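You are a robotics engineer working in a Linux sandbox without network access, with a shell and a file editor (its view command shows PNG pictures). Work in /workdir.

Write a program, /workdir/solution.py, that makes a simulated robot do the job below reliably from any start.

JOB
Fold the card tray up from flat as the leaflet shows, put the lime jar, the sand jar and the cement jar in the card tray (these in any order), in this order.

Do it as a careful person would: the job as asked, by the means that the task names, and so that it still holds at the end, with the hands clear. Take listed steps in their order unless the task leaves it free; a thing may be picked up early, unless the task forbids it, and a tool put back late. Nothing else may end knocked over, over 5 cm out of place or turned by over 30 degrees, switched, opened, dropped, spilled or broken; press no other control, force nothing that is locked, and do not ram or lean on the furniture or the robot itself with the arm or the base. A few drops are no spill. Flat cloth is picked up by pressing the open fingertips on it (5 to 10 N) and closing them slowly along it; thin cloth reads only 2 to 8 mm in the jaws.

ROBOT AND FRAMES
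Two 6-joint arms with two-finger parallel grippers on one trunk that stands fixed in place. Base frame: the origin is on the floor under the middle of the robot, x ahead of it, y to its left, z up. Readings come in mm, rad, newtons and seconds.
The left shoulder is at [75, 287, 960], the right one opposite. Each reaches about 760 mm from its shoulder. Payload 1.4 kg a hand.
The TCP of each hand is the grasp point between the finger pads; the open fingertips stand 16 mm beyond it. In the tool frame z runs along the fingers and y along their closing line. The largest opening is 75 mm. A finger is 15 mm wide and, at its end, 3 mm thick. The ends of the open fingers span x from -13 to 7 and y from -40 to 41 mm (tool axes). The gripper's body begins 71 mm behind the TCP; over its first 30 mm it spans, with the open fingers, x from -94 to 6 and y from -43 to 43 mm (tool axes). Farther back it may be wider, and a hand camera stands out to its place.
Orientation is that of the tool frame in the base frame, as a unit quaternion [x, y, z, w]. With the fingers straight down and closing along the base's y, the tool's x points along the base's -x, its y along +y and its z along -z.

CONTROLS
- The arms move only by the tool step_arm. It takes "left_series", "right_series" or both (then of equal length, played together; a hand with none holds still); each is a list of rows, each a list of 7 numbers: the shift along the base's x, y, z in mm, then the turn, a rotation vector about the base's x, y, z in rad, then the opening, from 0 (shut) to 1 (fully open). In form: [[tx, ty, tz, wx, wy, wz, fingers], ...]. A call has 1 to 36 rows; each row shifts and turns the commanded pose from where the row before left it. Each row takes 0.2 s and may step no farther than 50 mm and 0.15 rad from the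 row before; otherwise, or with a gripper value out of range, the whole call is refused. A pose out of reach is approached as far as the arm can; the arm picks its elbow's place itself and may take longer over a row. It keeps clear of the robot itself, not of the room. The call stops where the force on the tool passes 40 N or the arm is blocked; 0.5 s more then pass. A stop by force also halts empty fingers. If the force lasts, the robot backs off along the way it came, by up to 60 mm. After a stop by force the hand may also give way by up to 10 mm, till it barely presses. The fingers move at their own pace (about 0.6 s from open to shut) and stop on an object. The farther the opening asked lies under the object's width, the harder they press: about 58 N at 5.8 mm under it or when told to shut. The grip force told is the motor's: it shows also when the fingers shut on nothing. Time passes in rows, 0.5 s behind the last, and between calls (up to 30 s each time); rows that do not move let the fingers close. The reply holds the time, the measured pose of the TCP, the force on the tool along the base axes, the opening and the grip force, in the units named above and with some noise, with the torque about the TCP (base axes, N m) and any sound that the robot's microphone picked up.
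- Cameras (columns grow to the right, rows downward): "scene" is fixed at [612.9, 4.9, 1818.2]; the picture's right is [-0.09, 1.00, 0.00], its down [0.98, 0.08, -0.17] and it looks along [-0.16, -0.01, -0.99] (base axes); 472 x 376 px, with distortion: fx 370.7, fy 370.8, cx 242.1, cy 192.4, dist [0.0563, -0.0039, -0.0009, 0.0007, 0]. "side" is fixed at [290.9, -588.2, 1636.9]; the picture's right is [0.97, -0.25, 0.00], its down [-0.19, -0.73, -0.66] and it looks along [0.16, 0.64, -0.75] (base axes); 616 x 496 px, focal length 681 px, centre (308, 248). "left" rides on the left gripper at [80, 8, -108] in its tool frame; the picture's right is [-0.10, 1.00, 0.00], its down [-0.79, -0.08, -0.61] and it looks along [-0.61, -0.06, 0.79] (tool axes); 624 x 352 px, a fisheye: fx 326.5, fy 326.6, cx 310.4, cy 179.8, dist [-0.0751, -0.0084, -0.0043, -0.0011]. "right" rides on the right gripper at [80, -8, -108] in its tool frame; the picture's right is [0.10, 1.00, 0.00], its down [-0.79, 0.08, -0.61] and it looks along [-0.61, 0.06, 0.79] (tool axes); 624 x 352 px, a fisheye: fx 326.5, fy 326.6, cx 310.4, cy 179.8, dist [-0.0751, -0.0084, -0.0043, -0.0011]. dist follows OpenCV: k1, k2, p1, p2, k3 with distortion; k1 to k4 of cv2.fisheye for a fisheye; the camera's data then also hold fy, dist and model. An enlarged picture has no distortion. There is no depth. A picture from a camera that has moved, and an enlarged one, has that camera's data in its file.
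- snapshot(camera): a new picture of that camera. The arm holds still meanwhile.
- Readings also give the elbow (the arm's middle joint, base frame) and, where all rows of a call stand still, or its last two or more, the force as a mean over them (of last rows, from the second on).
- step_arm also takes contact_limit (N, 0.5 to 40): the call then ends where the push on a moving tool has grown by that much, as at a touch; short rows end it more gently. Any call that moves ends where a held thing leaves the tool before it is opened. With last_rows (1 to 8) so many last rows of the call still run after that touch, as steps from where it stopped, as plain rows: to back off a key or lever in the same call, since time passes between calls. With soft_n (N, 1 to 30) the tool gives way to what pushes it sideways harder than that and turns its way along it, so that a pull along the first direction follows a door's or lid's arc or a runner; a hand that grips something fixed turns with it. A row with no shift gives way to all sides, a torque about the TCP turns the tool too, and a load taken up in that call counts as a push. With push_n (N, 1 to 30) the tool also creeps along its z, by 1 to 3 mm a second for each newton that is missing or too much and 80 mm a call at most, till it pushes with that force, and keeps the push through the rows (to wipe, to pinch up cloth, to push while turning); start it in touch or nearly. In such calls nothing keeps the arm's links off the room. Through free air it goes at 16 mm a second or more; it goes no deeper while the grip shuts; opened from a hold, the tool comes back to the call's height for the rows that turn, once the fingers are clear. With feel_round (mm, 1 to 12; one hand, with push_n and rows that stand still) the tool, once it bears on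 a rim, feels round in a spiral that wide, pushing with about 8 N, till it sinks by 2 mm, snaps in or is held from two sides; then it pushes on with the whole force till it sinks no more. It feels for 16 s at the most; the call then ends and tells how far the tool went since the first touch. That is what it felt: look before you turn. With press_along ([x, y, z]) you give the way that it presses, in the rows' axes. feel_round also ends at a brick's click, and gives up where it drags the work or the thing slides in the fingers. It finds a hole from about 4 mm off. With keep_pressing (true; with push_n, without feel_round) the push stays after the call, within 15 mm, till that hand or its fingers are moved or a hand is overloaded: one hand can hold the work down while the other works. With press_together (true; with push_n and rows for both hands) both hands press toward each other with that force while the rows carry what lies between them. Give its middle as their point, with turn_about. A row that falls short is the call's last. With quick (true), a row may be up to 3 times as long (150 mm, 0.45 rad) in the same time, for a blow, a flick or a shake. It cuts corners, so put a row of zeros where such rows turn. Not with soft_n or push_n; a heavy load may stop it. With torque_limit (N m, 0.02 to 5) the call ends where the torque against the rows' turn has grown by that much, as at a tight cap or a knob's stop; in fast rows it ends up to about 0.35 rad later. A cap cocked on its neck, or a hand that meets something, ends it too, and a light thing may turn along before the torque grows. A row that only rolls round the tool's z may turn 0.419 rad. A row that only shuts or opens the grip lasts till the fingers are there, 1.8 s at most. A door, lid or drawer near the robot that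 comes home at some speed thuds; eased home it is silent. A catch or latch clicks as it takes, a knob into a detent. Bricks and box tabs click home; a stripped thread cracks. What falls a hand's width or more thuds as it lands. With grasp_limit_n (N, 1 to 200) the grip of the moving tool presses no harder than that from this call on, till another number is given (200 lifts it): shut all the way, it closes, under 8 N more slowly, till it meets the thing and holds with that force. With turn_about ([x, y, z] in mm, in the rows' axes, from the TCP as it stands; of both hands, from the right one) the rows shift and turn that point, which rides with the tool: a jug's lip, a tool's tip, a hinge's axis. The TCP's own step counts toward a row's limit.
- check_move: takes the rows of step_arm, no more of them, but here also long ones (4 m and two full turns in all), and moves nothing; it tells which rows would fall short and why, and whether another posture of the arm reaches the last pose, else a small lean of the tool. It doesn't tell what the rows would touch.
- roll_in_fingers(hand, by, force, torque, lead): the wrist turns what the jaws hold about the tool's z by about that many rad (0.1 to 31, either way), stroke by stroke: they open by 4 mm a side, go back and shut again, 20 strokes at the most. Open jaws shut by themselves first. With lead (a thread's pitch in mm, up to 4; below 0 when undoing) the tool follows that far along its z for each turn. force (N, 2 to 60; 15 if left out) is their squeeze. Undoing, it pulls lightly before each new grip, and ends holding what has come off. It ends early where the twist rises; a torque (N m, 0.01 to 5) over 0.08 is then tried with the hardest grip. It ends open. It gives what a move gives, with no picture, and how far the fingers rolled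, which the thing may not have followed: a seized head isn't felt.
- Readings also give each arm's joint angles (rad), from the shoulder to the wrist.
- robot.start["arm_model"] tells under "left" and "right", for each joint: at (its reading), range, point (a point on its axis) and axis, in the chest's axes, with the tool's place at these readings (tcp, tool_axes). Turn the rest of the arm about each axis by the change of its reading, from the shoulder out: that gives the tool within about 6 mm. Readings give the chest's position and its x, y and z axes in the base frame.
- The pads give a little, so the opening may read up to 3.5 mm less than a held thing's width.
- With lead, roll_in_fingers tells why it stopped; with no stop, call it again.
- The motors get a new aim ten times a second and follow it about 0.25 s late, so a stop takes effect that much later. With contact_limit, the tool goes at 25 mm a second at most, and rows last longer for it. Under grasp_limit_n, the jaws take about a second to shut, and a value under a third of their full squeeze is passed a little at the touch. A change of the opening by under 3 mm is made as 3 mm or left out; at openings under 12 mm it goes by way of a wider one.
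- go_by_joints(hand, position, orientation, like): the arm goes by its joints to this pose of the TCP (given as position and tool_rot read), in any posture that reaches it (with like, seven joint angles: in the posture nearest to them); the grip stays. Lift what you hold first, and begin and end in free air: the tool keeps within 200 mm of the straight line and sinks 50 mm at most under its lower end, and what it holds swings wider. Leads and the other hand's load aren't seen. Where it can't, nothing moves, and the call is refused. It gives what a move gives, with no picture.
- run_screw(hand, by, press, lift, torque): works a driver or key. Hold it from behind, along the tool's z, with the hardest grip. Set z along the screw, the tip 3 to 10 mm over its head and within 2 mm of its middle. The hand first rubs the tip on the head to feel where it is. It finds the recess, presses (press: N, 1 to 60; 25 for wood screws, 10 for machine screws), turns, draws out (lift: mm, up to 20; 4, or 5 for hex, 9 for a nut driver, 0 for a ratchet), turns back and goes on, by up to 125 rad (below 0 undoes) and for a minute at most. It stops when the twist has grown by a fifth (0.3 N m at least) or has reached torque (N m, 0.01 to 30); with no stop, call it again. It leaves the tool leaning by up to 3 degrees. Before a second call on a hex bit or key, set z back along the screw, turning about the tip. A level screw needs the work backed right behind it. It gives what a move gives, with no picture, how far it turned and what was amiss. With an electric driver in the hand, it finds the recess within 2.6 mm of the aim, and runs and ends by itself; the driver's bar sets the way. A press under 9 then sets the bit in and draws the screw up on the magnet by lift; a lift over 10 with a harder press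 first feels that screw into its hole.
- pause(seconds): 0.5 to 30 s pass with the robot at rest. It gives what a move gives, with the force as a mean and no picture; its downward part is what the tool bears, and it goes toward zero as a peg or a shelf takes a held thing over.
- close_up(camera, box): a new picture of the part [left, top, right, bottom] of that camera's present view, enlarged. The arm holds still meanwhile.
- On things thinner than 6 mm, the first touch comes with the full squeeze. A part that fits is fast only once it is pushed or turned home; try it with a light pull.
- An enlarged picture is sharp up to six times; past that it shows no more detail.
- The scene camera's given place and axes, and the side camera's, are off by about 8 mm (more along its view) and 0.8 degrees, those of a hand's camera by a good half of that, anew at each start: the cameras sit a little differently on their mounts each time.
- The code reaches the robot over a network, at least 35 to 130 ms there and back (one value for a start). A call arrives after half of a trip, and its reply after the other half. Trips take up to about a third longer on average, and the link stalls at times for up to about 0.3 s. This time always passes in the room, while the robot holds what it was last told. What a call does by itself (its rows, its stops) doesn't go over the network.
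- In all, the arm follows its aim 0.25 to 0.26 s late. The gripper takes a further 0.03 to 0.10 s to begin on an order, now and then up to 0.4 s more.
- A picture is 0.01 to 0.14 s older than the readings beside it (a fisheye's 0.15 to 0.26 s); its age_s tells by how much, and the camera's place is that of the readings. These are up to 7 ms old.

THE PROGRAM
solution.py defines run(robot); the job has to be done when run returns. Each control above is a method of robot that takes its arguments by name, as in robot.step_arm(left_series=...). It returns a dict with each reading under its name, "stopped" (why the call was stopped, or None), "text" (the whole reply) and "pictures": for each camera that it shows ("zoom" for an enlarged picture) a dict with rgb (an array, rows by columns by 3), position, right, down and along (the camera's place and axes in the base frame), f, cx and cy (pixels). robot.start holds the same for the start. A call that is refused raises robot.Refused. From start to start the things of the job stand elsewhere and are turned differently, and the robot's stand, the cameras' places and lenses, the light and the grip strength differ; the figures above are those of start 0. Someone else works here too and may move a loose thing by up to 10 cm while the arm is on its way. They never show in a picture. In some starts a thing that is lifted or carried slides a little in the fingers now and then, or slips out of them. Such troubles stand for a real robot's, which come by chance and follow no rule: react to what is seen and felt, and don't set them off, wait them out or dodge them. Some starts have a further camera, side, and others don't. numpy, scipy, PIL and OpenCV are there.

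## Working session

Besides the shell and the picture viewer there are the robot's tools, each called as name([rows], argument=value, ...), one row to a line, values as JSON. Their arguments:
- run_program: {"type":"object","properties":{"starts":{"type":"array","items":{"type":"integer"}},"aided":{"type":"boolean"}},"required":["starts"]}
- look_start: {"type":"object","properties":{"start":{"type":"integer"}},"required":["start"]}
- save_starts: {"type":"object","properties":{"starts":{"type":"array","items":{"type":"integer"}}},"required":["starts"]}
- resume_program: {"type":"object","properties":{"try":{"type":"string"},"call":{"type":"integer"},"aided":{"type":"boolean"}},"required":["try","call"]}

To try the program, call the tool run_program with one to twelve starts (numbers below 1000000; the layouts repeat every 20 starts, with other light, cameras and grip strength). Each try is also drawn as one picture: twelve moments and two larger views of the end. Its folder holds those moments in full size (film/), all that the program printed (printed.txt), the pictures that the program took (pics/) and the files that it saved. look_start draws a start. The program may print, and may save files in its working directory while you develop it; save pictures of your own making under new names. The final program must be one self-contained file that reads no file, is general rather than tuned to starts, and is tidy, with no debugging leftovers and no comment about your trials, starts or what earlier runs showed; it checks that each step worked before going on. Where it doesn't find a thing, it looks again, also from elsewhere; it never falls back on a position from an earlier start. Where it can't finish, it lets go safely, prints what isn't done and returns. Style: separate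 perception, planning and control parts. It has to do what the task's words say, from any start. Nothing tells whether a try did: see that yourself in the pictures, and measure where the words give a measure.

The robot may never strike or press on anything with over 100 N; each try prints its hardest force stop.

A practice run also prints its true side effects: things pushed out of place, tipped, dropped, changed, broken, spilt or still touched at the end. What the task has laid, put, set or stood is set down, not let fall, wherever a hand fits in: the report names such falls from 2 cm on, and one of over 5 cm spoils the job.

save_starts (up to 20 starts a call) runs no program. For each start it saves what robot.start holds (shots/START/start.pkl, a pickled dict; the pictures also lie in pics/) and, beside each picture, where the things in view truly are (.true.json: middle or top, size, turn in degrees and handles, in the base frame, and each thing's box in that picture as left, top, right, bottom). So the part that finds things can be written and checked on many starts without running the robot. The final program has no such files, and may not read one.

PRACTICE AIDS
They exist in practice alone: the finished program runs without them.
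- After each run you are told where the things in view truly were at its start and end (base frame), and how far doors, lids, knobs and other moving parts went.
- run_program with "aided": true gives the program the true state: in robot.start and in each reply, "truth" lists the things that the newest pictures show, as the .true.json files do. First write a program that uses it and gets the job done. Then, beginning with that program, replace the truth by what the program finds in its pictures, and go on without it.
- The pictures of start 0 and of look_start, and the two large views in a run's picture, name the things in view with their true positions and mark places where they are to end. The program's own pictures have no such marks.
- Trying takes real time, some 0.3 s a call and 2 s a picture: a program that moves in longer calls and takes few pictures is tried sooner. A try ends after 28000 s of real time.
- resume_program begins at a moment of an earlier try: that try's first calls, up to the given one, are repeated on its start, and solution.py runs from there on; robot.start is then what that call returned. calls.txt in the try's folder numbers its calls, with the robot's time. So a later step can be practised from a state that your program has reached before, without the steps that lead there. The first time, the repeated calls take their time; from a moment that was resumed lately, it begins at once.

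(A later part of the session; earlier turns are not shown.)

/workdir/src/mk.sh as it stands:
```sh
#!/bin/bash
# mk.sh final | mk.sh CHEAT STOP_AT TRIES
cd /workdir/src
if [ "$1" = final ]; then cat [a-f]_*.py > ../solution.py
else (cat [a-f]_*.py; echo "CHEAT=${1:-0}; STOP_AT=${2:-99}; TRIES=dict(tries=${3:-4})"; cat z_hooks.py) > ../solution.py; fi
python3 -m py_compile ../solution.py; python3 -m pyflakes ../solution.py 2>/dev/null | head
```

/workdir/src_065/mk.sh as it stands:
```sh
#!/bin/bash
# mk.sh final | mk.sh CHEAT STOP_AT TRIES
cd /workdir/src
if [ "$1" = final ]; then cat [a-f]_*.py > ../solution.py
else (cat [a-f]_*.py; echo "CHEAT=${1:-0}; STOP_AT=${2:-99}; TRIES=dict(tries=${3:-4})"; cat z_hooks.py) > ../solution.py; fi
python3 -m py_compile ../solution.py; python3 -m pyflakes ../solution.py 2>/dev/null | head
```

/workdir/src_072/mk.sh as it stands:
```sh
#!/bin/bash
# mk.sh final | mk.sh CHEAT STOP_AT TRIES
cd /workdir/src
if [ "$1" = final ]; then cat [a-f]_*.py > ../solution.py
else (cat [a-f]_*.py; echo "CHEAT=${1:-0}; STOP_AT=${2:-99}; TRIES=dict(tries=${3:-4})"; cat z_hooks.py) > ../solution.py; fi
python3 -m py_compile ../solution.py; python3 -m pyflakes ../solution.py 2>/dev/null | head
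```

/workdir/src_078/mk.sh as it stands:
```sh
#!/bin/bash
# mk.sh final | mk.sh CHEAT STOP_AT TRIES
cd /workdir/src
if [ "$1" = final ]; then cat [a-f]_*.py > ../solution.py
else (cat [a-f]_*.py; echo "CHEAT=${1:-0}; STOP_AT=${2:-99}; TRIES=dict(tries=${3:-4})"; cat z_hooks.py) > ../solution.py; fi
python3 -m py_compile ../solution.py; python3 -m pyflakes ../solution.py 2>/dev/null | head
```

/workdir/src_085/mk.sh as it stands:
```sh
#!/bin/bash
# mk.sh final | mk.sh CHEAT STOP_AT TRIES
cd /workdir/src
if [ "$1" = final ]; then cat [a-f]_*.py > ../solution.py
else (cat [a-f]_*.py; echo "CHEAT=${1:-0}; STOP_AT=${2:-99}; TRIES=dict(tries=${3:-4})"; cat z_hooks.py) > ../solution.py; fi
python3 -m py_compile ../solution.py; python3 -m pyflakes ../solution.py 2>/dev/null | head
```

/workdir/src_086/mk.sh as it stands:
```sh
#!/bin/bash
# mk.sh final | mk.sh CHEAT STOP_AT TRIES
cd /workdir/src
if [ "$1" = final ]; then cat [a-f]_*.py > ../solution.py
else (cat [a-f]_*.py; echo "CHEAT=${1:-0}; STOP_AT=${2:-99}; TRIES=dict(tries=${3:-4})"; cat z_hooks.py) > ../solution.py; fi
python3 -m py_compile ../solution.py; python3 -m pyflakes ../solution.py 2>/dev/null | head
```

```bash
cd /workdir && bash dev/o.sh 089; grep -n -E "take_wall|carry|release|^L" runs/089*/out.txt | head -36 | cut -c1-150
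```

```text
-- 089_start205
 241 left hand out of reach, approached as far as the arm; 
## 241 near: the left arm fell short
 [250 right end]  313 heard: click, click; [319 left end]  374 heard: click, click; [380 the tray] 
P 391 [45,38,0,18] to [-6,50,3] 
P 420 [45,28,0,15] to [16,0,3] 
P 449 [45,28,0,68] to [-6,-50,3] DONE 475 DONE 475 788.5
2:L 234 [392,231,0] F=75 B=85 rbe=-15 lbe=-15 | err [-0.3 -0.2 -0.4] F=75 B=84 rbe=-15 lbe=-15
3: . 235 take_wall l [-74,81,78] d[-1,1,3] F[0,0,-1] w62.1/0 | tray [0,0,0,0] F=75 B=84 rbe=-15 lbe=-15
4: . 237 take_wall l [-74,78,25] d[-1,-2,-2] F[0,-1,-2] w62.1/0 | tray [0,0,0,0] F=75 B=84 rbe=-15 lbe=-15
5: . 238 take_wall l [-66,78,7] d[1,-2,-2] F[3,1,0] w2.1/52 | tray [-2,0,0,0] F=90 B=84 rbe=-15 lbe=-15
6: . 239 carry l [-65,78,8] d[1,-2,-2] F[-1,-1,1] w2.1/52 | tray [-2,0,0,0] F=90 B=84 rbe=-15 lbe=-15
7: . 240 carry l [-65,78,6] d[1,-2,-3] F[1,1,-5] w2.1/52 | tray [-2,-1,0,0] F=90 B=84 rbe=-15 lbe=-15
11:L 250 [292,254,-1] F=74 B=85 rbe=-16 lbe=-15 | err [-0.5  0.1 -0.5] F=75 B=84 rbe=-15 lbe=-15
13:L 253 [291,253,-1] F=74 B=85 rbe=-15 lbe=-15 | err [-0.6 -0.4 -0.6] F=75 B=84 rbe=-15 lbe=-15
14: . 254 take_wall l [66,0,76] d[-2,0,1] F[0,0,-2] w61.0/0 | tray [1,0,1,0] F=75 B=84 rbe=-15 lbe=-15
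15: . 256 take_wall l [69,-1,60] d[0,-1,0] F[3,-2,-1] w61.0/0 | tray [1,0,1,0] F=75 B=84 rbe=-15 lbe=-15
16: . 257 take_wall l [70,1,41] d[3,1,0] F[-1,1,-1] w2.1/52 | tray [2,0,0,0] F=74 B=90 rbe=-15 lbe=-15
17: . 258 carry l [69,1,42] d[2,1,-1] F[3,-2,0] w2.1/52 | tray [2,0,0,0] F=74 B=89 rbe=-15 lbe=-15
18: . 259 carry l [69,2,42] d[3,2,0] F[3,0,0] w2.1/52 | tray [2,2,0,0] F=74 B=89 rbe=-15 lbe=-15
19: . 260 release l [69,2,42] d[3,2,0] F[2,0,-1] w2.1/52 | tray [2,2,0,0] F=74 B=89 rbe=-15 lbe=-15
20: . 261 release l [72,1,41] d[5,1,0] F[0,1,0] w49.9/0 | tray [2,2,0,0] F=74 B=85 rbe=-15 lbe=-15
21: . 262 release l [71,1,141] d[5,1,0] F[1,0,2] w49.9/0 | tray [2,2,0,0] F=74 B=85 rbe=-15 lbe=-15
23:L 267 [352,256,0] F=74 B=86 rbe=-15 lbe=-15 | err [-0.3 -1.6 -0.2] F=74 B=85 rbe=-15 lbe=-15
24: . 268 take_wall l [-73,80,77] d[0,0,2] F[-1,0,-2] w61.9/0 | tray [0,2,0,0] F=74 B=85 rbe=-15 lbe=-15
25: . 270 take_wall l [-71,80,28] d[2,0,1] F[0,0,-4] w61.9/0 | tray [0,2,0,0] F=74 B=85 rbe=-15 lbe=-15
26: . 271 take_wall l [-63,81,10] d[4,1,1] F[1,0,-1] w2.1/52 | tray [0,2,0,0] F=90 B=85 rbe=-14 lbe=-15
28:L 276 [347,257,-1] F=84 B=86 rbe=-14 lbe=-15 | err [-1.9  0.8  0.3] F=84 B=85? rbe=-14 lbe=-15
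32:L 284 [348,258,-1] F=84 B=80 rbe=76 lbe=-16 | err [-2.4  1.3  0.6] F=84 B=79? rbe=80 lbe=-15
36:L 293 [350,257,-1] F=84 B=79 rfe=75 rbe=76 lbe=-16 | err [0.9 0.5 0.3] F=84 B=79? rfe=82 rbe=80 lbe=-15
44:L 304 [349,262,1] F=84 B=79 rfe=83 rbe=83 ro=47 rt=14 ri=14 lbe=-15 | err [-2.   3.6 -0.1] F=84 B=79 rfe=82 rbe=80? ro=48 rt=24 lbe=-13
59: . 320 carry l [-61,76,11] d[1,1,1] F[-1,-1,4] w2.1/52 | tray [1,-4,-1,0] F=90 B=88 rfe=90 rbe=90? ro=90 rt=86 ri=94 lbe=-13
60: . 321 carry l [-65,80,10] d[2,0,1] F[1,-1,-1] w2.1/52 | tray [-1,3,0,0] F=90 B=88 rfe=90 rbe=90? ro=90 rt=86 ri=94 lbe=-13
61: . 322 release l [-65,80,10] d[1,0,1] F[0,-1,-1] w2.1/52 | tray [-1,3,0,0] F=90 B=88 rfe=90 rbe=90? ro=90 rt=86 ri=94 lbe=-13
62: . 323 release l [-64,79,9] d[2,-1,0] F[0,0,-1] w49.9/0 | tray [-1,3,0,0] F=90 B=88 rfe=90 rbe=90? ro=90 rt=86 ri=94 lbe=-13
63: . 324 release l [-65,80,109] d[2,0,0] F[0,0,2] w49.9/0 | tray [-1,3,0,0] F=90 B=88 rfe=90 rbe=90? ro=90 rt=86 ri=94 lbe=-13
66:L 333 [388,128,0] F=91 B=88 rfe=90 rbe=90 ro=90 rt=81 ri=99 lbe=-13 | err [-1.2  1.4  0.3] F=90 B=88 rfe=90 rbe=90 ro=90 rt=86 ri=94 lbe=-13?
67: . 334 take_wall r [-72,-83,78] d[-6,-3,3] F[4,3,-1] w62.1/0 | tray [1,-1,0,0] F=90 B=88 rfe=90 rbe=90 ro=90 rt=86 ri=94 lbe=-13
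68: . 336 take_wall r [-65,-79,26] d[1,1,-1] F[0,-1,-2] w62.1/0 | tray [1,-1,0,0] F=90 B=88 rfe=90 rbe=90 ro=90 rt=86 ri=94 lbe=-13
69: . 337 take_wall r [-65,-80,6] d[1,0,-3] F[0,0,-2] w2.1/52 | tray [1,-1,0,0] F=90 B=88 rfe=90 rbe=90 ro=90 rt=86 ri=94 lbe=-13
71:L 341 [389,125,0] F=91 B=89 rfe=90 rbe=90 ro=90 rt=81 ri=99 lbe=-13 | err [-0.3 -1.2 -0.6] F=90 B=88 rfe=90 rbe=90 ro=90 rt=86 ri=94 lbe=-13
75:L 349 [390,126,0] F=91 B=90 rfe=90 rbe=90 ro=90 rt=81 ri=99 lbe=76 | err [0.9 0.  0.5] F=90 B=89 rfe=90 rbe=90 ro=90 rt=86 ri=94 lbe=80
79:L 357 [390,125,0] F=90 B=90 rfe=90 rbe=90 ro=90 rt=81 ri=99 lfe=76 lbe=76 | err [ 0.4 -0.7 -0.3] F=90 B=89 rfe=90 rbe=90 ro=90 rt=86 ri=94 lfe=79 l
```

```bash
cd /workdir && bash src/mk.sh 0 99 4 && rm -rf src_090 && cp -r src src_090
```

```text
(no output)
```

run_program(starts=[210,211,212,213,214,215,216,217,218,219,225,245], aided=true)

```text
start 210: the program ran to its end; ended at 757 s after 454 calls; force stops 1, the hardest at 40 N; side effects: none; picture: runs/090_start210/film.png
truly, at the start (base frame, mm): card tray middle [315.0, 130.0, 741.0], turned -90.0 degrees; lime jar middle [517.0, -206.0, 777.0], turned 109.0 degrees; card tray inside top [319.0, 130.0, 743.0], turned -90.0 degrees; sand jar middle [439.0, -232.0, 777.0], turned 109.0 degrees; cement jar middle [362.0, -258.0, 777.0], turned 109.0 degrees; jar tray middle [439.0, -232.0, 745.0], turned 109.0 degrees; card tray front wall middle [219.0, 130.0, 741.0], turned to 0.0 degrees (shut 90.0, open 0.0); card tray right front ear middle [221.0, -5.0, 741.0], turned to 0.0 degrees (shut 90.0, open 0.0); card tray right outer wall middle [315.0, -8.0, 741.0], turned to 0.0 degrees (shut 90.0, open 0.0); card tray right wall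 top middle [315.0, -40.0, 741.0], turned to 0.0 degrees (shut 90.0, open 0.0); card tray right inner wall middle [315.0, -72.0, 741.0], turned to 0.0 degrees (shut 90.0, open 0.0); card tray back wall middle [411.0, 130.0, 741.0], turned to 0.0 degrees (shut 90.0, open 0.0); card tray right back ear middle [409.0, -5.0, 741.0], turned to 0.0 degrees (shut 90.0, open 0.0); card tray left front ear middle [221.0, 265.0, 741.0], turned to 0.0 degrees (shut 90.0, open 0.0); card tray left outer wall middle [315.0, 268.0, 741.0], turned to 0.0 degrees (shut 90.0, open 0.0); card tray left wall top middle [315.0, 300.0, 741.0], turned to 0.0 degrees (shut 90.0, open 0.0)
truly, at the end (base frame, mm): card tray middle [395.0, 62.0, 741.0], turned -89.0 degrees; lime jar middle [390.0, 114.0, 776.0], turned 155.0 degrees; card tray inside top [399.0, 62.0, 743.0], turned -89.0 degrees; sand jar middle [413.0, 64.0, 776.0], turned 155.0 degrees; cement jar middle [390.0, 10.0, 776.0], turned 156.0 degrees; jar tray middle [439.0, -232.0, 745.0], turned 109.0 degrees; card tray left wall top middle [393.0, 167.0, 800.0], turned to 83.0 degrees (shut 90.0, open 0.0); card tray left front ear middle [357.0, 167.0, 769.0], turned to 89.6 degrees (shut 90.0, open 0.0); card tray left outer wall middle [393.0, 171.0, 771.0], turned to 89.6 degrees (shut 90.0, open 0.0); card tray left inner wall middle [394.0, 164.0, 772.0], turned to 96.2 degrees (shut 90.0, open 0.0); card tray left back ear middle [431.0, 168.0, 770.0], turned to 89.6 degrees (shut 90.0, open 0.0); card tray leaflet middle [623.0, 267.0, 873.0], turned -82.0 degrees; card tray right wall top middle [397.0, -43.0, 800.0], turned to 81.9 degrees (shut 90.0, open 0.0); card tray right front ear middle [360.0, -44.0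, 769.0], turned to 89.6 degrees (shut 90.0, open 0.0)
truly, parts that move: card tray front wall turns from 90 (shut) to 0 (open) degrees: 0 at the start, 0 to 128 on the way, 90.4 at the end; card tray right front ear turns from 90 (shut) to 0 (open) degrees: 0 at the start, 0 to 147.6 on the way, 89.6 at the end; card tray right outer wall turns from 90 (shut) to 0 (open) degrees: 0 at the start, 0 to 91.4 on the way, 89.6 at the end; card tray right wall top turns from 90 (shut) to 0 (open) degrees: 0 at the start, 0 to 97.8 on the way, 81.9 at the end; card tray right inner wall turns from 90 (shut) to 0 (open) degrees: 0 at the start, 0 to 110.4 on the way, 97.3 at the end; card tray back wall turns from 90 (shut) to 0 (open) degrees: 0 at the start, 0 to 153.5 on the way, 89.4 at the end; card tray right back ear turns from 90 (shut) to 0 (open) degrees: 0 at the start, -46.5 to 145 on the way, 89.6 at the end; card tray left front ear turns from 90 (shut) to 0 (open) degrees: 0 at the start, 0 to 146.2 on the way, 89.6 at the end

start 211: the program ran to its end; ended at 806 s after 469 calls; force stops 1, the hardest at 40 N; side effects: none; picture: runs/090_start211/film.png
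truly, at the start (base frame, mm): card tray middle [465.0, 130.0, 741.0], turned -90.0 degrees; lime jar middle [606.0, -122.0, 777.0], turned -166.0 degrees; card tray inside top [469.0, 130.0, 743.0], turned -90.0 degrees; sand jar middle [626.0, -201.0, 777.0], turned -166.0 degrees; cement jar middle [646.0, -280.0, 777.0], turned -166.0 degrees; card tray front wall middle [369.0, 130.0, 741.0], turned to 0.0 degrees (shut 90.0, open 0.0); card tray left front ear middle [371.0, 265.0, 741.0], turned to 0.0 degrees (shut 90.0, open 0.0); card tray right inner wall middle [465.0, -72.0, 741.0], turned to 0.0 degrees (shut 90.0, open 0.0); card tray left outer wall middle [465.0, 268.0, 741.0], turned to 0.0 degrees (shut 90.0, open 0.0); card tray right front ear middle [371.0, -5.0, 741.0], turned to 0.0 degrees (shut 90.0, open 0.0); card tray right wall top middle [465.0, -40.0, 741.0], turned to 0.0 degrees (shut 90.0, open 0.0); card tray left wall top middle [465.0, 300.0, 741.0], turned to 0.0 degrees (shut 90.0, open 0.0); card tray right outer wall middle [465.0, -8.0, 741.0], turned to 0.0 degrees (shut 90.0, open 0.0); card tray left inner wall middle [465.0, 332.0, 741.0], turned to 0.0 degrees (shut 90.0, open 0.0); card tray back wall middle [561.0, 130.0, 741.0], turned to 0.0 degrees (shut 90.0, open 0.0); card tray left back ear middle [559.0, 265.0, 741.0], turned to 0.0 degrees (shut 90.0, open 0.0)
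truly, at the end (base frame, mm): card tray middle [408.0, 56.0, 741.0], turned -89.0 degrees; lime jar middle [398.0, 104.0, 776.0], turned -121.0 degrees; card tray inside top [412.0, 56.0, 743.0], turned -89.0 degrees; sand jar middle [425.0, 55.0, 776.0], turned -120.0 degrees; cement jar middle [403.0, 7.0, 776.0], turned -76.0 degrees; card tray left wall top middle [406.0, 161.0, 800.0], turned to 80.8 degrees (shut 90.0, open 0.0); card tray left front ear middle [370.0, 160.0, 769.0], turned to 89.6 degrees (shut 90.0, open 0.0); card tray left outer wall middle [406.0, 164.0, 771.0], turned to 89.6 degrees (shut 90.0, open 0.0); card tray left inner wall middle [406.0, 157.0, 772.0], turned to 98.4 degrees (shut 90.0, open 0.0); card tray left back ear middle [443.0, 161.0, 770.0], turned to 89.6 degrees (shut 90.0, open 0.0); card tray right wall top middle [410.0, -50.0, 800.0], turned to 84.9 degrees (shut 90.0, open 0.0); card tray right front ear middle [374.0, -50.0, 769.0], turned to 89.6 degrees (shut 90.0, open 0.0)
truly, parts that move: card tray front wall turns from 90 (shut) to 0 (open) degrees: 0 at the start, 0 to 121.9 on the way, 90.2 at the end; card tray left front ear turns from 90 (shut) to 0 (open) degrees: 0 at the start, 0 to 148.7 on the way, 89.6 at the end; card tray right inner wall turns from 90 (shut) to 0 (open) degrees: 0 at the start, 0 to 95.4 on the way, 94.4 at the end; card tray left outer wall turns from 90 (shut) to 0 (open) degrees: 0 at the start, 0 to 90.4 on the way, 89.6 at the end; card tray right front ear turns from 90 (shut) to 0 (open) degrees: 0 at the start, 0 to 145.3 on the way, 89.6 at the end; card tray right wall top turns from 90 (shut) to 0 (open) degrees: 0 at the start, -0.1 to 96.8 on the way, 84.9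 at the end; card tray left wall top turns from 90 (shut) to 0 (open) degrees: 0 at the start, -0.1 to 83.9 on the way, 80.8 at the end; card tray right outer wall turns from 90 (shut) to 0 (open) degrees: 0 at the start, 0 to 91.5 on the way, 89.5 at the end

start 212: the program ran to its end; ended at 795 s after 439 calls; force stops 0; side effects: none; picture: runs/090_start212/film.png
truly, at the start (base frame, mm): card tray middle [415.0, 180.0, 741.0], turned -90.0 degrees; lime jar middle [579.0, -124.0, 777.0], turned 106.0 degrees; card tray inside top [419.0, 180.0, 743.0], turned -90.0 degrees; sand jar middle [500.0, -146.0, 777.0], turned 106.0 degrees; cement jar middle [421.0, -168.0, 777.0], turned 106.0 degrees; card tray front wall middle [319.0, 180.0, 741.0], turned to 0.0 degrees (shut 90.0, open 0.0); card tray right front ear middle [321.0, 45.0, 741.0], turned to 0.0 degrees (shut 90.0, open 0.0); card tray right outer wall middle [415.0, 42.0, 741.0], turned to 0.0 degrees (shut 90.0, open 0.0); card tray back wall middle [511.0, 180.0, 741.0], turned to 0.0 degrees (shut 90.0, open 0.0); card tray left front ear middle [321.0, 315.0, 741.0], turned to 0.0 degrees (shut 90.0, open 0.0); card tray right wall top middle [415.0, 10.0, 741.0], turned to 0.0 degrees (shut 90.0, open 0.0); card tray left outer wall middle [415.0, 318.0, 741.0], turned to 0.0 degrees (shut 90.0, open 0.0); card tray right back ear middle [509.0, 45.0, 741.0], turned to 0.0 degrees (shut 90.0, open 0.0); card tray right inner wall middle [415.0, -22.0, 741.0], turned to 0.0 degrees (shut 90.0, open 0.0); card tray left wall top middle [415.0, 350.0, 741.0], turned to 0.0 degrees (shut 90.0, open 0.0); card tray left back ear middle [509.0, 315.0, 741.0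], turned to 0.0 degrees (shut 90.0, open 0.0)
truly, at the end (base frame, mm): card tray middle [400.0, 53.0, 741.0], turned -87.0 degrees; lime jar middle [579.0, -124.0, 777.0], turned 106.0 degrees; card tray inside top [404.0, 53.0, 743.0], turned -87.0 degrees; sand jar middle [500.0, -146.0, 777.0], turned 106.0 degrees; cement jar middle [421.0, -168.0, 777.0], turned 106.0 degrees; card tray right wall top middle [406.0, -52.0, 800.0], turned to 80.9 degrees (shut 90.0, open 0.0); card tray right front ear middle [369.0, -54.0, 769.0], turned to 89.6 degrees (shut 90.0, open 0.0); card tray right inner wall middle [405.0, -48.0, 772.0], turned to 98.3 degrees (shut 90.0, open 0.0); card tray right outer wall middle [406.0, -55.0, 771.0], turned to 89.6 degrees (shut 90.0, open 0.0); card tray front wall middle [333.0, 49.0, 771.0], turned to 90.0 degrees (shut 90.0, open 0.0); card tray left inner wall middle [389.0, 245.0, 770.0], turned to 0.0 degrees (shut 90.0, open 0.0); card tray right back ear middle [443.0, -50.0, 770.0], turned to 89.6 degrees (shut 90.0, open 0.0); card tray left wall top middle [390.0, 222.0, 749.0], turned to 36.3 degrees (shut 90.0, open 0.0); card tray left front ear middle [356.0, 162.0, 769.0], turned to 77.0 degrees (shut 90.0, open 0.0); card tray left back ear middle [431.0, 165.0, 770.0], turned to 80.9 degrees (shut 90.0, open 0.0); card tray left outer wall middle [392.0, 190.0, 744.0], turned to 5.3 degrees (shut 90.0, open 0.0)
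truly, parts that move: card tray front wall turns from 90 (shut) to 0 (open) degrees: 0 at the start, 0 to 129.5 on the way, 90 at the end; card tray right front ear turns from 90 (shut) to 0 (open) degrees: 0 at the start, 0 to 147.1 on the way, 89.6 at the end; card tray right outer wall turns from 90 (shut) to 0 (open) degrees: 0 at the start, 0 to 91.1 on the way, 89.6 at the end; card tray back wall turns from 90 (shut) to 0 (open) degrees: 0 at the start, 0 to 153.2 on the way, 89 at the end; card tray left front ear turns from 90 (shut) to 0 (open) degrees: 0 at the start, 0 to 139.5 on the way, 77 at the end; card tray right wall top turns from 90 (shut) to 0 (open) degrees: 0 at the start, -0.1 to 94.4 on the way, 80.9 at the end; card tray left outer wall turns from 90 (shut) to 0 (open) degrees: 0 at the start, 0 to 20.4 on the way, 5.3 at the end; card tray right back ear turns from 90 (shut) to 0 (open) degrees: 0 at the start, -44.7 to 147 on the way, 89.6 at the end

start 213: the program ran to its end; ended at 923 s after 507 calls; force stops 2, the hardest at 40 N; side effects: none; picture: runs/090_start213/film.png
truly, at the start (base frame, mm): card tray middle [415.0, 230.0, 741.0], turned -90.0 degrees; lime jar middle [426.0, -168.0, 777.0], turned -72.0 degrees; card tray inside top [419.0, 230.0, 743.0], turned -90.0 degrees; sand jar middle [504.0, -142.0, 777.0], turned -71.0 degrees; cement jar middle [582.0, -116.0, 777.0], turned -71.0 degrees; card tray right front ear middle [321.0, 95.0, 741.0], turned to 0.0 degrees (shut 90.0, open 0.0); card tray front wall middle [319.0, 230.0, 741.0], turned to 0.0 degrees (shut 90.0, open 0.0); card tray right outer wall middle [415.0, 92.0, 741.0], turned to 0.0 degrees (shut 90.0,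 open 0.0); card tray right wall top middle [415.0, 60.0, 741.0], turned to 0.0 degrees (shut 90.0, open 0.0); card tray right inner wall middle [415.0, 28.0, 741.0], turned to 0.0 degrees (shut 90.0, open 0.0); card tray left front ear middle [321.0, 365.0, 741.0], turned to 0.0 degrees (shut 90.0, open 0.0); card tray right back ear middle [509.0, 95.0, 741.0], turned to 0.0 degrees (shut 90.0, open 0.0); card tray back wall middle [511.0, 230.0, 741.0], turned to 0.0 degrees (shut 90.0, open 0.0); card tray left outer wall middle [415.0, 368.0, 741.0], turned to 0.0 degrees (shut 90.0, open 0.0); card tray left wall top middle [415.0, 400.0, 741.0], turned to 0.0 degrees (shut 90.0, open 0.0); card tray left inner wall middle [415.0, 432.0, 741.0], turned to 0.0 degrees (shut 90.0, open 0.0)
truly, at the end (base frame, mm): card tray middle [386.0, 52.0, 741.0], turned -89.0 degrees; lime jar middle [426.0, -168.0, 777.0], turned -72.0 degrees; card tray inside top [390.0, 52.0, 743.0], turned -89.0 degrees; sand jar middle [504.0, -142.0, 777.0], turned -71.0 degrees; cement jar middle [582.0, -116.0, 777.0], turned -71.0 degrees; card tray right wall top middle [389.0, -53.0, 800.0], turned to 84.0 degrees (shut 90.0, open 0.0); card tray right front ear middle [352.0, -54.0, 769.0], turned to 89.6 degrees (shut 90.0, open 0.0); card tray right inner wall middle [388.0, -49.0, 772.0], turned to 95.2 degrees (shut 90.0, open 0.0); card tray right outer wall middle [389.0, -56.0, 771.0], turned to 89.5 degrees (shut 90.0, open 0.0); card tray front wall middle [320.0, 51.0, 771.0], turned to 90.2 degrees (shut 90.0, open 0.0); card tray left inner wall middle [382.0, 244.0, 773.0], turned to -0.4 degrees (shut 90.0, open 0.0); card tray right back ear middle [426.0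, -52.0, 770.0], turned to 89.6 degrees (shut 90.0, open 0.0); card tray left wall top middle [382.0, 220.0, 751.0], turned to 36.0 degrees (shut 90.0, open 0.0); card tray left back ear middle [422.0, 164.0, 770.0], turned to 79.0 degrees (shut 90.0, open 0.0); card tray left front ear middle [347.0, 161.0, 769.0], turned to 80.7 degrees (shut 90.0, open 0.0); card tray left outer wall middle [383.0, 189.0, 745.0], turned to 7.5 degrees (shut 90.0, open 0.0)
truly, parts that move: card tray right front ear turns from 90 (shut) to 0 (open) degrees: 0 at the start, 0 to 146.3 on the way, 89.6 at the end; card tray front wall turns from 90 (shut) to 0 (open) degrees: 0 at the start, 0 to 125.6 on the way, 90.2 at the end; card tray right outer wall turns from 90 (shut) to 0 (open) degrees: 0 at the start, 0 to 91 on the way, 89.5 at the end; card tray right wall top turns from 90 (shut) to 0 (open) degrees: 0 at the start, 0 to 97.5 on the way, 84 at the end; card tray right inner wall turns from 90 (shut) to 0 (open) degrees: 0 at the start, 0 to 99.3 on the way, 95.2 at the end; card tray left front ear turns from 90 (shut) to 0 (open) degrees: 0 at the start, 0 to 145.7 on the way, 80.7 at the end; card tray right back ear turns from 90 (shut) to 0 (open) degrees: 0 at the start, -44.5 to 144.2 on the way, 89.6 at the end; card tray back wall turns from 90 (shut) to 0 (open) degrees: 0 at the start, 0 to 153.1 on the way, 87.9 at the end

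start 214: the program ran to its end; ended at 772 s after 454 calls; force stops 1, the hardest at 40 N; side effects: none; picture: runs/090_start214/film.png
truly, at the start (base frame, mm): card tray middle [401.0, 73.0, 741.0], turned -84.0 degrees; lime jar middle [338.0, -217.0, 777.0], turned -101.0 degrees; card tray inside top [405.0, 74.0, 743.0], turned -84.0 degrees; sand jar middle [419.0, -233.0, 777.0], turned -101.0 degrees; cement jar middle [500.0, -249.0, 777.0], turned -101.0 degrees; card tray front wall middle [306.0, 63.0, 741.0], turned to 0.0 degrees (shut 90.0, open 0.0); card tray left front ear middle [293.0, 197.0, 741.0], turned to 0.0 degrees (shut 90.0, open 0.0); card tray left outer wall middle [387.0, 210.0, 741.0], turned to 0.0 degrees (shut 90.0, open 0.0); card tray left wall top middle [383.0, 242.0, 741.0], turned to 0.0 degrees (shut 90.0, open 0.0); card tray right front ear middle [322.0, -71.0, 741.0], turned to 0.0 degrees (shut 90.0, open 0.0); card tray back wall middle [496.0, 84.0, 741.0], turned to 0.0 degrees (shut 90.0, open 0.0); card tray left inner wall middle [380.0, 274.0, 741.0], turned to 0.0 degrees (shut 90.0, open 0.0); card tray right outer wall middle [416.0, -63.0, 741.0], turned to 0.0 degrees (shut 90.0, open 0.0); card tray left back ear middle [481.0, 217.0, 741.0], turned to 0.0 degrees (shut 90.0, open 0.0); card tray right wall top middle [419.0, -95.0, 741.0], turned to 0.0 degrees (shut 90.0, open 0.0); jar tray middle [419.0, -233.0, 745.0], turned -101.0 degrees
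truly, at the end (base frame, mm): card tray middle [388.0, 60.0, 741.0], turned -91.0 degrees; lime jar middle [386.0, 110.0, 776.0], turned -56.0 degrees; card tray inside top [392.0, 60.0, 743.0], turned -91.0 degrees; sand jar middle [405.0, 59.0, 776.0], turned -56.0 degrees; cement jar middle [381.0, 9.0, 776.0], turned -56.0 degrees; jar tray middle [419.0, -233.0, 745.0], turned -101.0 degrees; card tray left wall top middle [389.0, 165.0, 800.0], turned to 82.9 degrees (shut 90.0, open 0.0); card tray left front ear middle [353.0, 166.0, 769.0], turned to 89.6 degrees (shut 90.0, open 0.0); card tray left outer wall middle [389.0, 168.0, 771.0], turned to 89.6 degrees (shut 90.0, open 0.0); card tray left inner wall middle [389.0, 161.0, 772.0], turned to 96.3 degrees (shut 90.0, open 0.0); card tray left back ear middle [426.0, 164.0, 770.0], turned to 89.6 degrees (shut 90.0, open 0.0); card tray right wall top middle [386.0, -45.0, 800.0], turned to 85.9 degrees (shut 90.0, open 0.0); card tray right outer wall middle [386.0, -49.0, 771.0], turned to 89.5 degrees (shut 90.0, open 0.0)
truly, parts that move: card tray front wall turns from 90 (shut) to 0 (open) degrees: 0 at the start, 0 to 131.2 on the way, 90.5 at the end; card tray left front ear turns from 90 (shut) to 0 (open) degrees: 0 at the start, 0 to 144 on the way, 89.6 at the end; card tray left outer wall turns from 90 (shut) to 0 (open) degrees: 0 at the start, 0 to 90.4 on the way, 89.6 at the end; card tray left wall top turns from 90 (shut) to 0 (open) degrees: 0 at the start, -0.1 to 83.5 on the way, 82.9 at the end; card tray right front ear turns from 90 (shut) to 0 (open) degrees: 0 at the start, 0 to 146.6 on the way, 89.6 at the end; card tray back wall turns from 90 (shut) to 0 (open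) degrees: 0 at the start, 0 to 152.8 on the way, 89.3 at the end; card tray left inner wall turns from 90 (shut) to 0 (open) degrees: 0 at the start, 0 to 97.1 on the way, 96.3 at the end; card tray right outer wall turns from 90 (shut) to 0 (open) degrees: 0 at the start, 0 to 91.2 on the way, 89.5 at the end

start 215: the program ran to its end; ended at 767 s after 451 calls; force stops 1, the hardest at 40 N; side effects: none; picture: runs/090_start215/film.png
truly, at the start (base frame, mm): card tray middle [310.0, 75.0, 741.0], turned -86.0 degrees; lime jar middle [385.0, -271.0, 777.0], turned -69.0 degrees; card tray inside top [314.0, 76.0, 743.0], turned -86.0 degrees; sand jar middle [461.0, -242.0, 777.0], turned -69.0 degrees; cement jar middle [538.0, -212.0, 777.0], turned -69.0 degrees; card tray front wall middle [214.0, 69.0, 741.0], turned to 0.0 degrees (shut 90.0, open 0.0); card tray right front ear middle [225.0, -66.0, 741.0], turned to 0.0 degrees (shut 90.0, open 0.0); card tray right outer wall middle [319.0, -62.0, 741.0], turned to 0.0 degrees (shut 90.0, open 0.0); card tray back wall middle [405.0, 82.0, 741.0], turned to 0.0 degrees (shut 90.0, open 0.0); card tray left front ear middle [206.0, 203.0, 741.0], turned to 0.0 degrees (shut 90.0, open 0.0); card tray right wall top middle [322.0, -94.0, 741.0], turned to 0.0 degrees (shut 90.0, open 0.0); card tray left outer wall middle [300.0, 213.0, 741.0], turned to 0.0 degrees (shut 90.0, open 0.0); card tray right back ear middle [413.0, -52.0, 741.0], turned to 0.0 degrees (shut 90.0, open 0.0); card tray right inner wall middle [324.0, -126.0, 741.0], turned to 0.0 degrees (shut 90.0, open 0.0); card tray left wall top middle [298.0, 245.0, 741.0], turned to 0.0 degrees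 (shut 90.0, open 0.0); card tray left back ear middle [394.0, 216.0, 741.0], turned to 0.0 degrees (shut 90.0, open 0.0)
truly, at the end (base frame, mm): card tray middle [392.0, 61.0, 741.0], turned -90.0 degrees; lime jar middle [386.0, 10.0, 776.0], turned -24.0 degrees; card tray inside top [396.0, 61.0, 743.0], turned -90.0 degrees; sand jar middle [408.0, 59.0, 776.0], turned -25.0 degrees; cement jar middle [387.0, 110.0, 776.0], turned -24.0 degrees; jar tray middle [461.0, -242.0, 745.0], turned -69.0 degrees; card tray left wall top middle [391.0, 166.0, 800.0], turned to 81.3 degrees (shut 90.0, open 0.0); card tray left front ear middle [354.0, 166.0, 769.0], turned to 89.6 degrees (shut 90.0, open 0.0); card tray left outer wall middle [391.0, 169.0, 771.0], turned to 89.6 degrees (shut 90.0, open 0.0); card tray left inner wall middle [391.0, 162.0, 772.0], turned to 97.9 degrees (shut 90.0, open 0.0); card tray left back ear middle [428.0, 166.0, 770.0], turned to 89.6 degrees (shut 90.0, open 0.0); card tray right wall top middle [392.0, -44.0, 800.0], turned to 79.9 degrees (shut 90.0, open 0.0); card tray right front ear middle [355.0, -44.0, 769.0], turned to 89.6 degrees (shut 90.0, open 0.0); card tray right outer wall middle [392.0, -48.0, 771.0], turned to 89.6 degrees (shut 90.0, open 0.0)
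truly, parts that move: card tray front wall turns from 90 (shut) to 0 (open) degrees: 0 at the start, 0 to 126.8 on the way, 90 at the end; card tray right front ear turns from 90 (shut) to 0 (open) degrees: 0 at the start, 0 to 147.2 on the way, 89.6 at the end; card tray right outer wall turns from 90 (shut) to 0 (open) degrees: 0 at the start, 0 to 91.2 on the way, 89.6 at the end; card tray back wall turns from 90 (shut) to 0 (open) degrees: 0 at the start, 0 to 153.7 on the way, 89.2 at the end; card tray left front ear turns from 90 (shut) to 0 (open) degrees: 0 at the start, 0 to 144.9 on the way, 89.6 at the end; card tray right wall top turns from 90 (shut) to 0 (open) degrees: 0 at the start, -0.1 to 82.7 on the way, 79.9 at the end; card tray left outer wall turns from 90 (shut) to 0 (open) degrees: 0 at the start, 0 to 90.4 on the way, 89.6 at the end; card tray right back ear turns from 90 (shut) to 0 (open) degrees: 0 at the start, -46.9 to 148 on the way, 89.6 at the end

start 216: the program ran to its end; ended at 768 s after 460 calls; force stops 2, the hardest at 40 N; side effects: none; picture: runs/090_start216/film.png
truly, at the start (base frame, mm): card tray middle [415.0, 130.0, 741.0], turned -90.0 degrees; lime jar middle [417.0, -229.0, 777.0], turned -79.0 degrees; card tray inside top [419.0, 130.0, 743.0], turned -90.0 degrees; sand jar middle [498.0, -213.0, 777.0], turned -79.0 degrees; cement jar middle [579.0, -198.0, 777.0], turned -79.0 degrees; card tray front wall middle [319.0, 130.0, 741.0], turned to 0.0 degrees (shut 90.0, open 0.0); card tray right front ear middle [321.0, -5.0, 741.0], turned to 0.0 degrees (shut 90.0, open 0.0); card tray right outer wall middle [415.0, -8.0, 741.0], turned to 0.0 degrees (shut 90.0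, open 0.0); card tray left front ear middle [321.0, 265.0, 741.0], turned to 0.0 degrees (shut 90.0, open 0.0); card tray right wall top middle [415.0, -40.0, 741.0], turned to 0.0 degrees (shut 90.0, open 0.0); card tray right inner wall middle [415.0, -72.0, 741.0], turned to 0.0 degrees (shut 90.0, open 0.0); card tray left outer wall middle [415.0, 268.0, 741.0], turned to 0.0 degrees (shut 90.0, open 0.0); card tray back wall middle [511.0, 130.0, 741.0], turned to 0.0 degrees (shut 90.0, open 0.0); card tray left wall top middle [415.0, 300.0, 741.0], turned to 0.0 degrees (shut 90.0, open 0.0); card tray right back ear middle [509.0, -5.0, 741.0], turned to 0.0 degrees (shut 90.0, open 0.0); card tray left inner wall middle [415.0, 332.0, 741.0], turned to 0.0 degrees (shut 90.0, open 0.0)
truly, at the end (base frame, mm): card tray middle [389.0, 69.0, 741.0], turned -90.0 degrees; lime jar middle [384.0, 117.0, 776.0], turned -33.0 degrees; card tray inside top [393.0, 69.0, 743.0], turned -90.0 degrees; sand jar middle [403.0, 66.0, 776.0], turned -33.0 degrees; cement jar middle [382.0, 16.0, 776.0], turned -33.0 degrees; card tray left wall top middle [388.0, 174.0, 800.0], turned to 83.1 degrees (shut 90.0, open 0.0); card tray left front ear middle [352.0, 174.0, 769.0], turned to 89.6 degrees (shut 90.0, open 0.0); card tray left outer wall middle [388.0, 177.0, 771.0], turned to 89.6 degrees (shut 90.0, open 0.0); jar tray middle [498.0, -213.0, 745.0], turned -79.0 degrees; card tray left inner wall middle [388.0, 170.0, 772.0], turned to 96.1 degrees (shut 90.0, open 0.0); card tray left back ear middle [425.0, 174.0, 770.0], turned to 89.6 degrees (shut 90.0, open 0.0); card tray right wall top middle [389.0, -36.0, 800.0], turned to 82.7 degrees (shut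 90.0, open 0.0); card tray right front ear middle [353.0, -36.0, 769.0], turned to 89.6 degrees (shut 90.0, open 0.0)
truly, parts that move: card tray front wall turns from 90 (shut) to 0 (open) degrees: 0 at the start, 0 to 133.1 on the way, 90.5 at the end; card tray right front ear turns from 90 (shut) to 0 (open) degrees: 0 at the start, -0.1 to 145.7 on the way, 89.6 at the end; card tray right outer wall turns from 90 (shut) to 0 (open) degrees: 0 at the start, 0 to 90.9 on the way, 89.6 at the end; card tray left front ear turns from 90 (shut) to 0 (open) degrees: 0 at the start, 0 to 145.4 on the way, 89.6 at the end; card tray right wall top turns from 90 (shut) to 0 (open) degrees: 0 at the start, -0.1 to 97.7 on the way, 82.7 at the end; card tray right inner wall turns from 90 (shut) to 0 (open) degrees: 0 at the start, 0 to 109.1 on the way, 96.5 at the end; card tray left outer wall turns from 90 (shut) to 0 (open) degrees: 0 at the start, 0 to 90.4 on the way, 89.6 at the end; card tray back wall turns from 90 (shut) to 0 (open) degrees: 0 at the start, 0 to 153.3 on the way, 89.4 at the end

start 217: the program ran to its end; ended at 129 s after 112 calls; force stops 0; side effects: none; picture: runs/090_start217/film.png
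truly, at the start (base frame, mm): card tray middle [465.0, 180.0, 741.0], turned -90.0 degrees; lime jar middle [413.0, -186.0, 777.0], turned -76.0 degrees; card tray inside top [469.0, 180.0, 743.0], turned -90.0 degrees; sand jar middle [493.0, -165.0, 777.0], turned -76.0 degrees; cement jar middle [572.0, -145.0, 777.0], turned -76.0 degrees; card tray front wall middle [369.0, 180.0, 741.0], turned to 0.0 degrees (shut 90.0, open 0.0); card tray right front ear middle [371.0, 45.0, 741.0], turned to 0.0 degrees (shut 90.0, open 0.0); card tray right outer wall middle [465.0, 43.0, 741.0], turned to 0.0 degrees (shut 90.0, open 0.0); card tray right wall top middle [465.0, 10.0, 741.0], turned to 0.0 degrees (shut 90.0, open 0.0); card tray left front ear middle [371.0, 315.0, 741.0], turned to 0.0 degrees (shut 90.0, open 0.0); card tray right inner wall middle [465.0, -22.0, 741.0], turned to 0.0 degrees (shut 90.0, open 0.0); card tray left outer wall middle [465.0, 318.0, 741.0], turned to 0.0 degrees (shut 90.0, open 0.0); card tray back wall middle [561.0, 180.0, 741.0], turned to 0.0 degrees (shut 90.0, open 0.0); card tray right back ear middle [559.0, 46.0, 741.0], turned to 0.0 degrees (shut 90.0, open 0.0); card tray left wall top middle [465.0, 350.0, 741.0], turned to 0.0 degrees (shut 90.0, open 0.0); card tray left inner wall middle [465.0, 382.0, 741.0], turned to 0.0 degrees (shut 90.0, open 0.0)
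truly, at the end (base frame, mm): card tray middle [465.0, 180.0, 741.0], turned -90.0 degrees; lime jar middle [413.0, -186.0, 777.0], turned -76.0 degrees; card tray inside top [469.0, 180.0, 743.0], turned -90.0 degrees; sand jar middle [493.0, -165.0, 777.0], turned -76.0 degrees; cement jar middle [572.0, -145.0, 777.0], turned -76.0 degrees; card tray left front ear middle [371.0, 315.0, 741.0], turned to 0.0 degrees (shut 90.0, open 0.0); card tray left inner wall middle [465.0, 382.0, 741.0], turned to 0.0 degrees (shut 90.0, open 0.0); card tray left wall top middle [465.0, 350.0, 741.0], turned to 0.0 degrees (shut 90.0, open 0.0); card tray left outer wall middle [465.0, 318.0, 741.0], turned to 0.0 degrees (shut 90.0, open 0.0); card tray front wall middle [369.0, 180.0, 741.0], turned to 0.0 degrees (shut 90.0, open 0.0); card tray left back ear middle [559.0, 315.0, 741.0], turned to 0.0 degrees (shut 90.0, open 0.0); jar tray middle [493.0, -165.0, 745.0], turned -76.0 degrees
truly, parts that move: card tray front wall turns from 90 (shut) to 0 (open) degrees: 0 at the start, 0 to 0 on the way, 0 at the end; card tray right front ear turns from 90 (shut) to 0 (open) degrees: 0 at the start, 0 to 0 on the way, 0 at the end; card tray right outer wall turns from 90 (shut) to 0 (open) degrees: 0 at the start, 0 to 0 on the way, 0 at the end; card tray right wall top turns from 90 (shut) to 0 (open) degrees: 0 at the start, 0 to 0 on the way, 0 at the end; card tray left front ear turns from 90 (shut) to 0 (open) degrees: 0 at the start, 0 to 0 on the way, 0 at the end; card tray right inner wall turns from 90 (shut) to 0 (open) degrees: 0 at the start, 0 to 0 on the way, 0 at the end; card tray left outer wall turns from 90 (shut) to 0 (open) degrees: 0 at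 the start, 0 to 0 on the way, 0 at the end; card tray back wall turns from 90 (shut) to 0 (open) degrees: 0 at the start, 0 to 0 on the way, 0 at the end

start 218: the program ran to its end; ended at 750 s after 462 calls; force stops 1, the hardest at 40 N; side effects: none; picture: runs/090_start218/film.png
truly, at the start (base frame, mm): card tray middle [314.0, 124.0, 741.0], turned -87.0 degrees; lime jar middle [331.0, -201.0, 777.0], turned -89.0 degrees; card tray inside top [318.0, 124.0, 743.0], turned -87.0 degrees; sand jar middle [413.0, -200.0, 777.0], turned -89.0 degrees; cement jar middle [495.0, -199.0, 777.0], turned -89.0 degrees; card tray back wall middle [409.0, 130.0, 741.0], turned to 0.0 degrees (shut 90.0, open 0.0); card tray right outer wall middle [322.0, -13.0, 741.0], turned to 0.0 degrees (shut 90.0, open 0.0); card tray front wall middle [218.0, 119.0, 741.0], turned to 0.0 degrees (shut 90.0, open 0.0); card tray right back ear middle [416.0, -5.0, 741.0], turned to 0.0 degrees (shut 90.0, open 0.0); card tray right wall top middle [324.0, -45.0, 741.0], turned to 0.0 degrees (shut 90.0, open 0.0); card tray right front ear middle [227.0, -16.0, 741.0], turned to 0.0 degrees (shut 90.0, open 0.0); card tray right inner wall middle [325.0, -77.0, 741.0], turned to 0.0 degrees (shut 90.0, open 0.0); card tray left outer wall middle [306.0, 261.0, 741.0], turned to 0.0 degrees (shut 90.0, open 0.0); jar tray middle [413.0, -200.0, 745.0], turned -89.0 degrees; card tray left back ear middle [400.0, 264.0, 741.0], turned to 0.0 degrees (shut 90.0, open 0.0); card tray left front ear middle [212.0, 253.0, 741.0], turned to 0.0 degrees (shut 90.0, open 0.0)
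truly, at the end (base frame, mm): card tray middle [388.0, 58.0, 741.0], turned -92.0 degrees; lime jar middle [405.0, 58.0, 776.0], turned -45.0 degrees; card tray inside top [392.0, 58.0, 743.0], turned -92.0 degrees; sand jar middle [384.0, 106.0, 776.0], turned -46.0 degrees; cement jar middle [380.0, 4.0, 776.0], turned -45.0 degrees; jar tray middle [413.0, -200.0, 745.0], turned -89.0 degrees; card tray left wall top middle [391.0, 163.0, 800.0], turned to 79.9 degrees (shut 90.0, open 0.0); card tray left front ear middle [355.0, 164.0, 769.0], turned to 89.6 degrees (shut 90.0, open 0.0); card tray left outer wall middle [391.0, 167.0, 771.0], turned to 89.6 degrees (shut 90.0, open 0.0); card tray left inner wall middle [391.0, 160.0, 772.0], turned to 99.2 degrees (shut 90.0, open 0.0); card tray left back ear middle [428.0, 162.0, 770.0], turned to 89.6 degrees (shut 90.0, open 0.0); card tray right wall top middle [385.0, -47.0, 800.0], turned to 80.6 degrees (shut 90.0, open 0.0); card tray right front ear middle [349.0, -46.0, 769.0], turned to 89.6 degrees (shut 90.0, open 0.0); card tray right outer wall middle [385.0, -50.0, 771.0], turned to 89.6 degrees (shut 90.0, open 0.0); card tray right inner wall middle [385.0, -43.0, 772.0], turned to 98.6 degrees (shut 90.0, open 0.0)
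truly, parts that move: card tray back wall turns from 90 (shut) to 0 (open) degrees: 0 at the start, 0 to 153.4 on the way, 89.3 at the end; card tray right outer wall turns from 90 (shut) to 0 (open) degrees: 0 at the start, 0 to 91.4 on the way, 89.6 at the end; card tray front wall turns from 90 (shut) to 0 (open) degrees: 0 at the start, 0 to 129.2 on the way, 90.3 at the end; card tray right back ear turns from 90 (shut) to 0 (open) degrees: 0 at the start, -45.9 to 144.6 on the way, 89.6 at the end; card tray right wall top turns from 90 (shut) to 0 (open) degrees: 0 at the start, 0 to 96.6 on the way, 80.6 at the end; card tray right front ear turns from 90 (shut) to 0 (open) degrees: 0 at the start, 0 to 147.1 on the way, 89.6 at the end; card tray right inner wall turns from 90 (shut) to 0 (open) degrees: 0 at the start, 0 to 99.8 on the way, 98.6 at the end; card tray left outer wall turns from 90 (shut) to 0 (open) degrees: 0 at the start, 0 to 90.4 on the way, 89.6 at the end

start 219: the program ran to its end; ended at 742 s after 454 calls; force stops 0; side effects: none; picture: runs/090_start219/film.png
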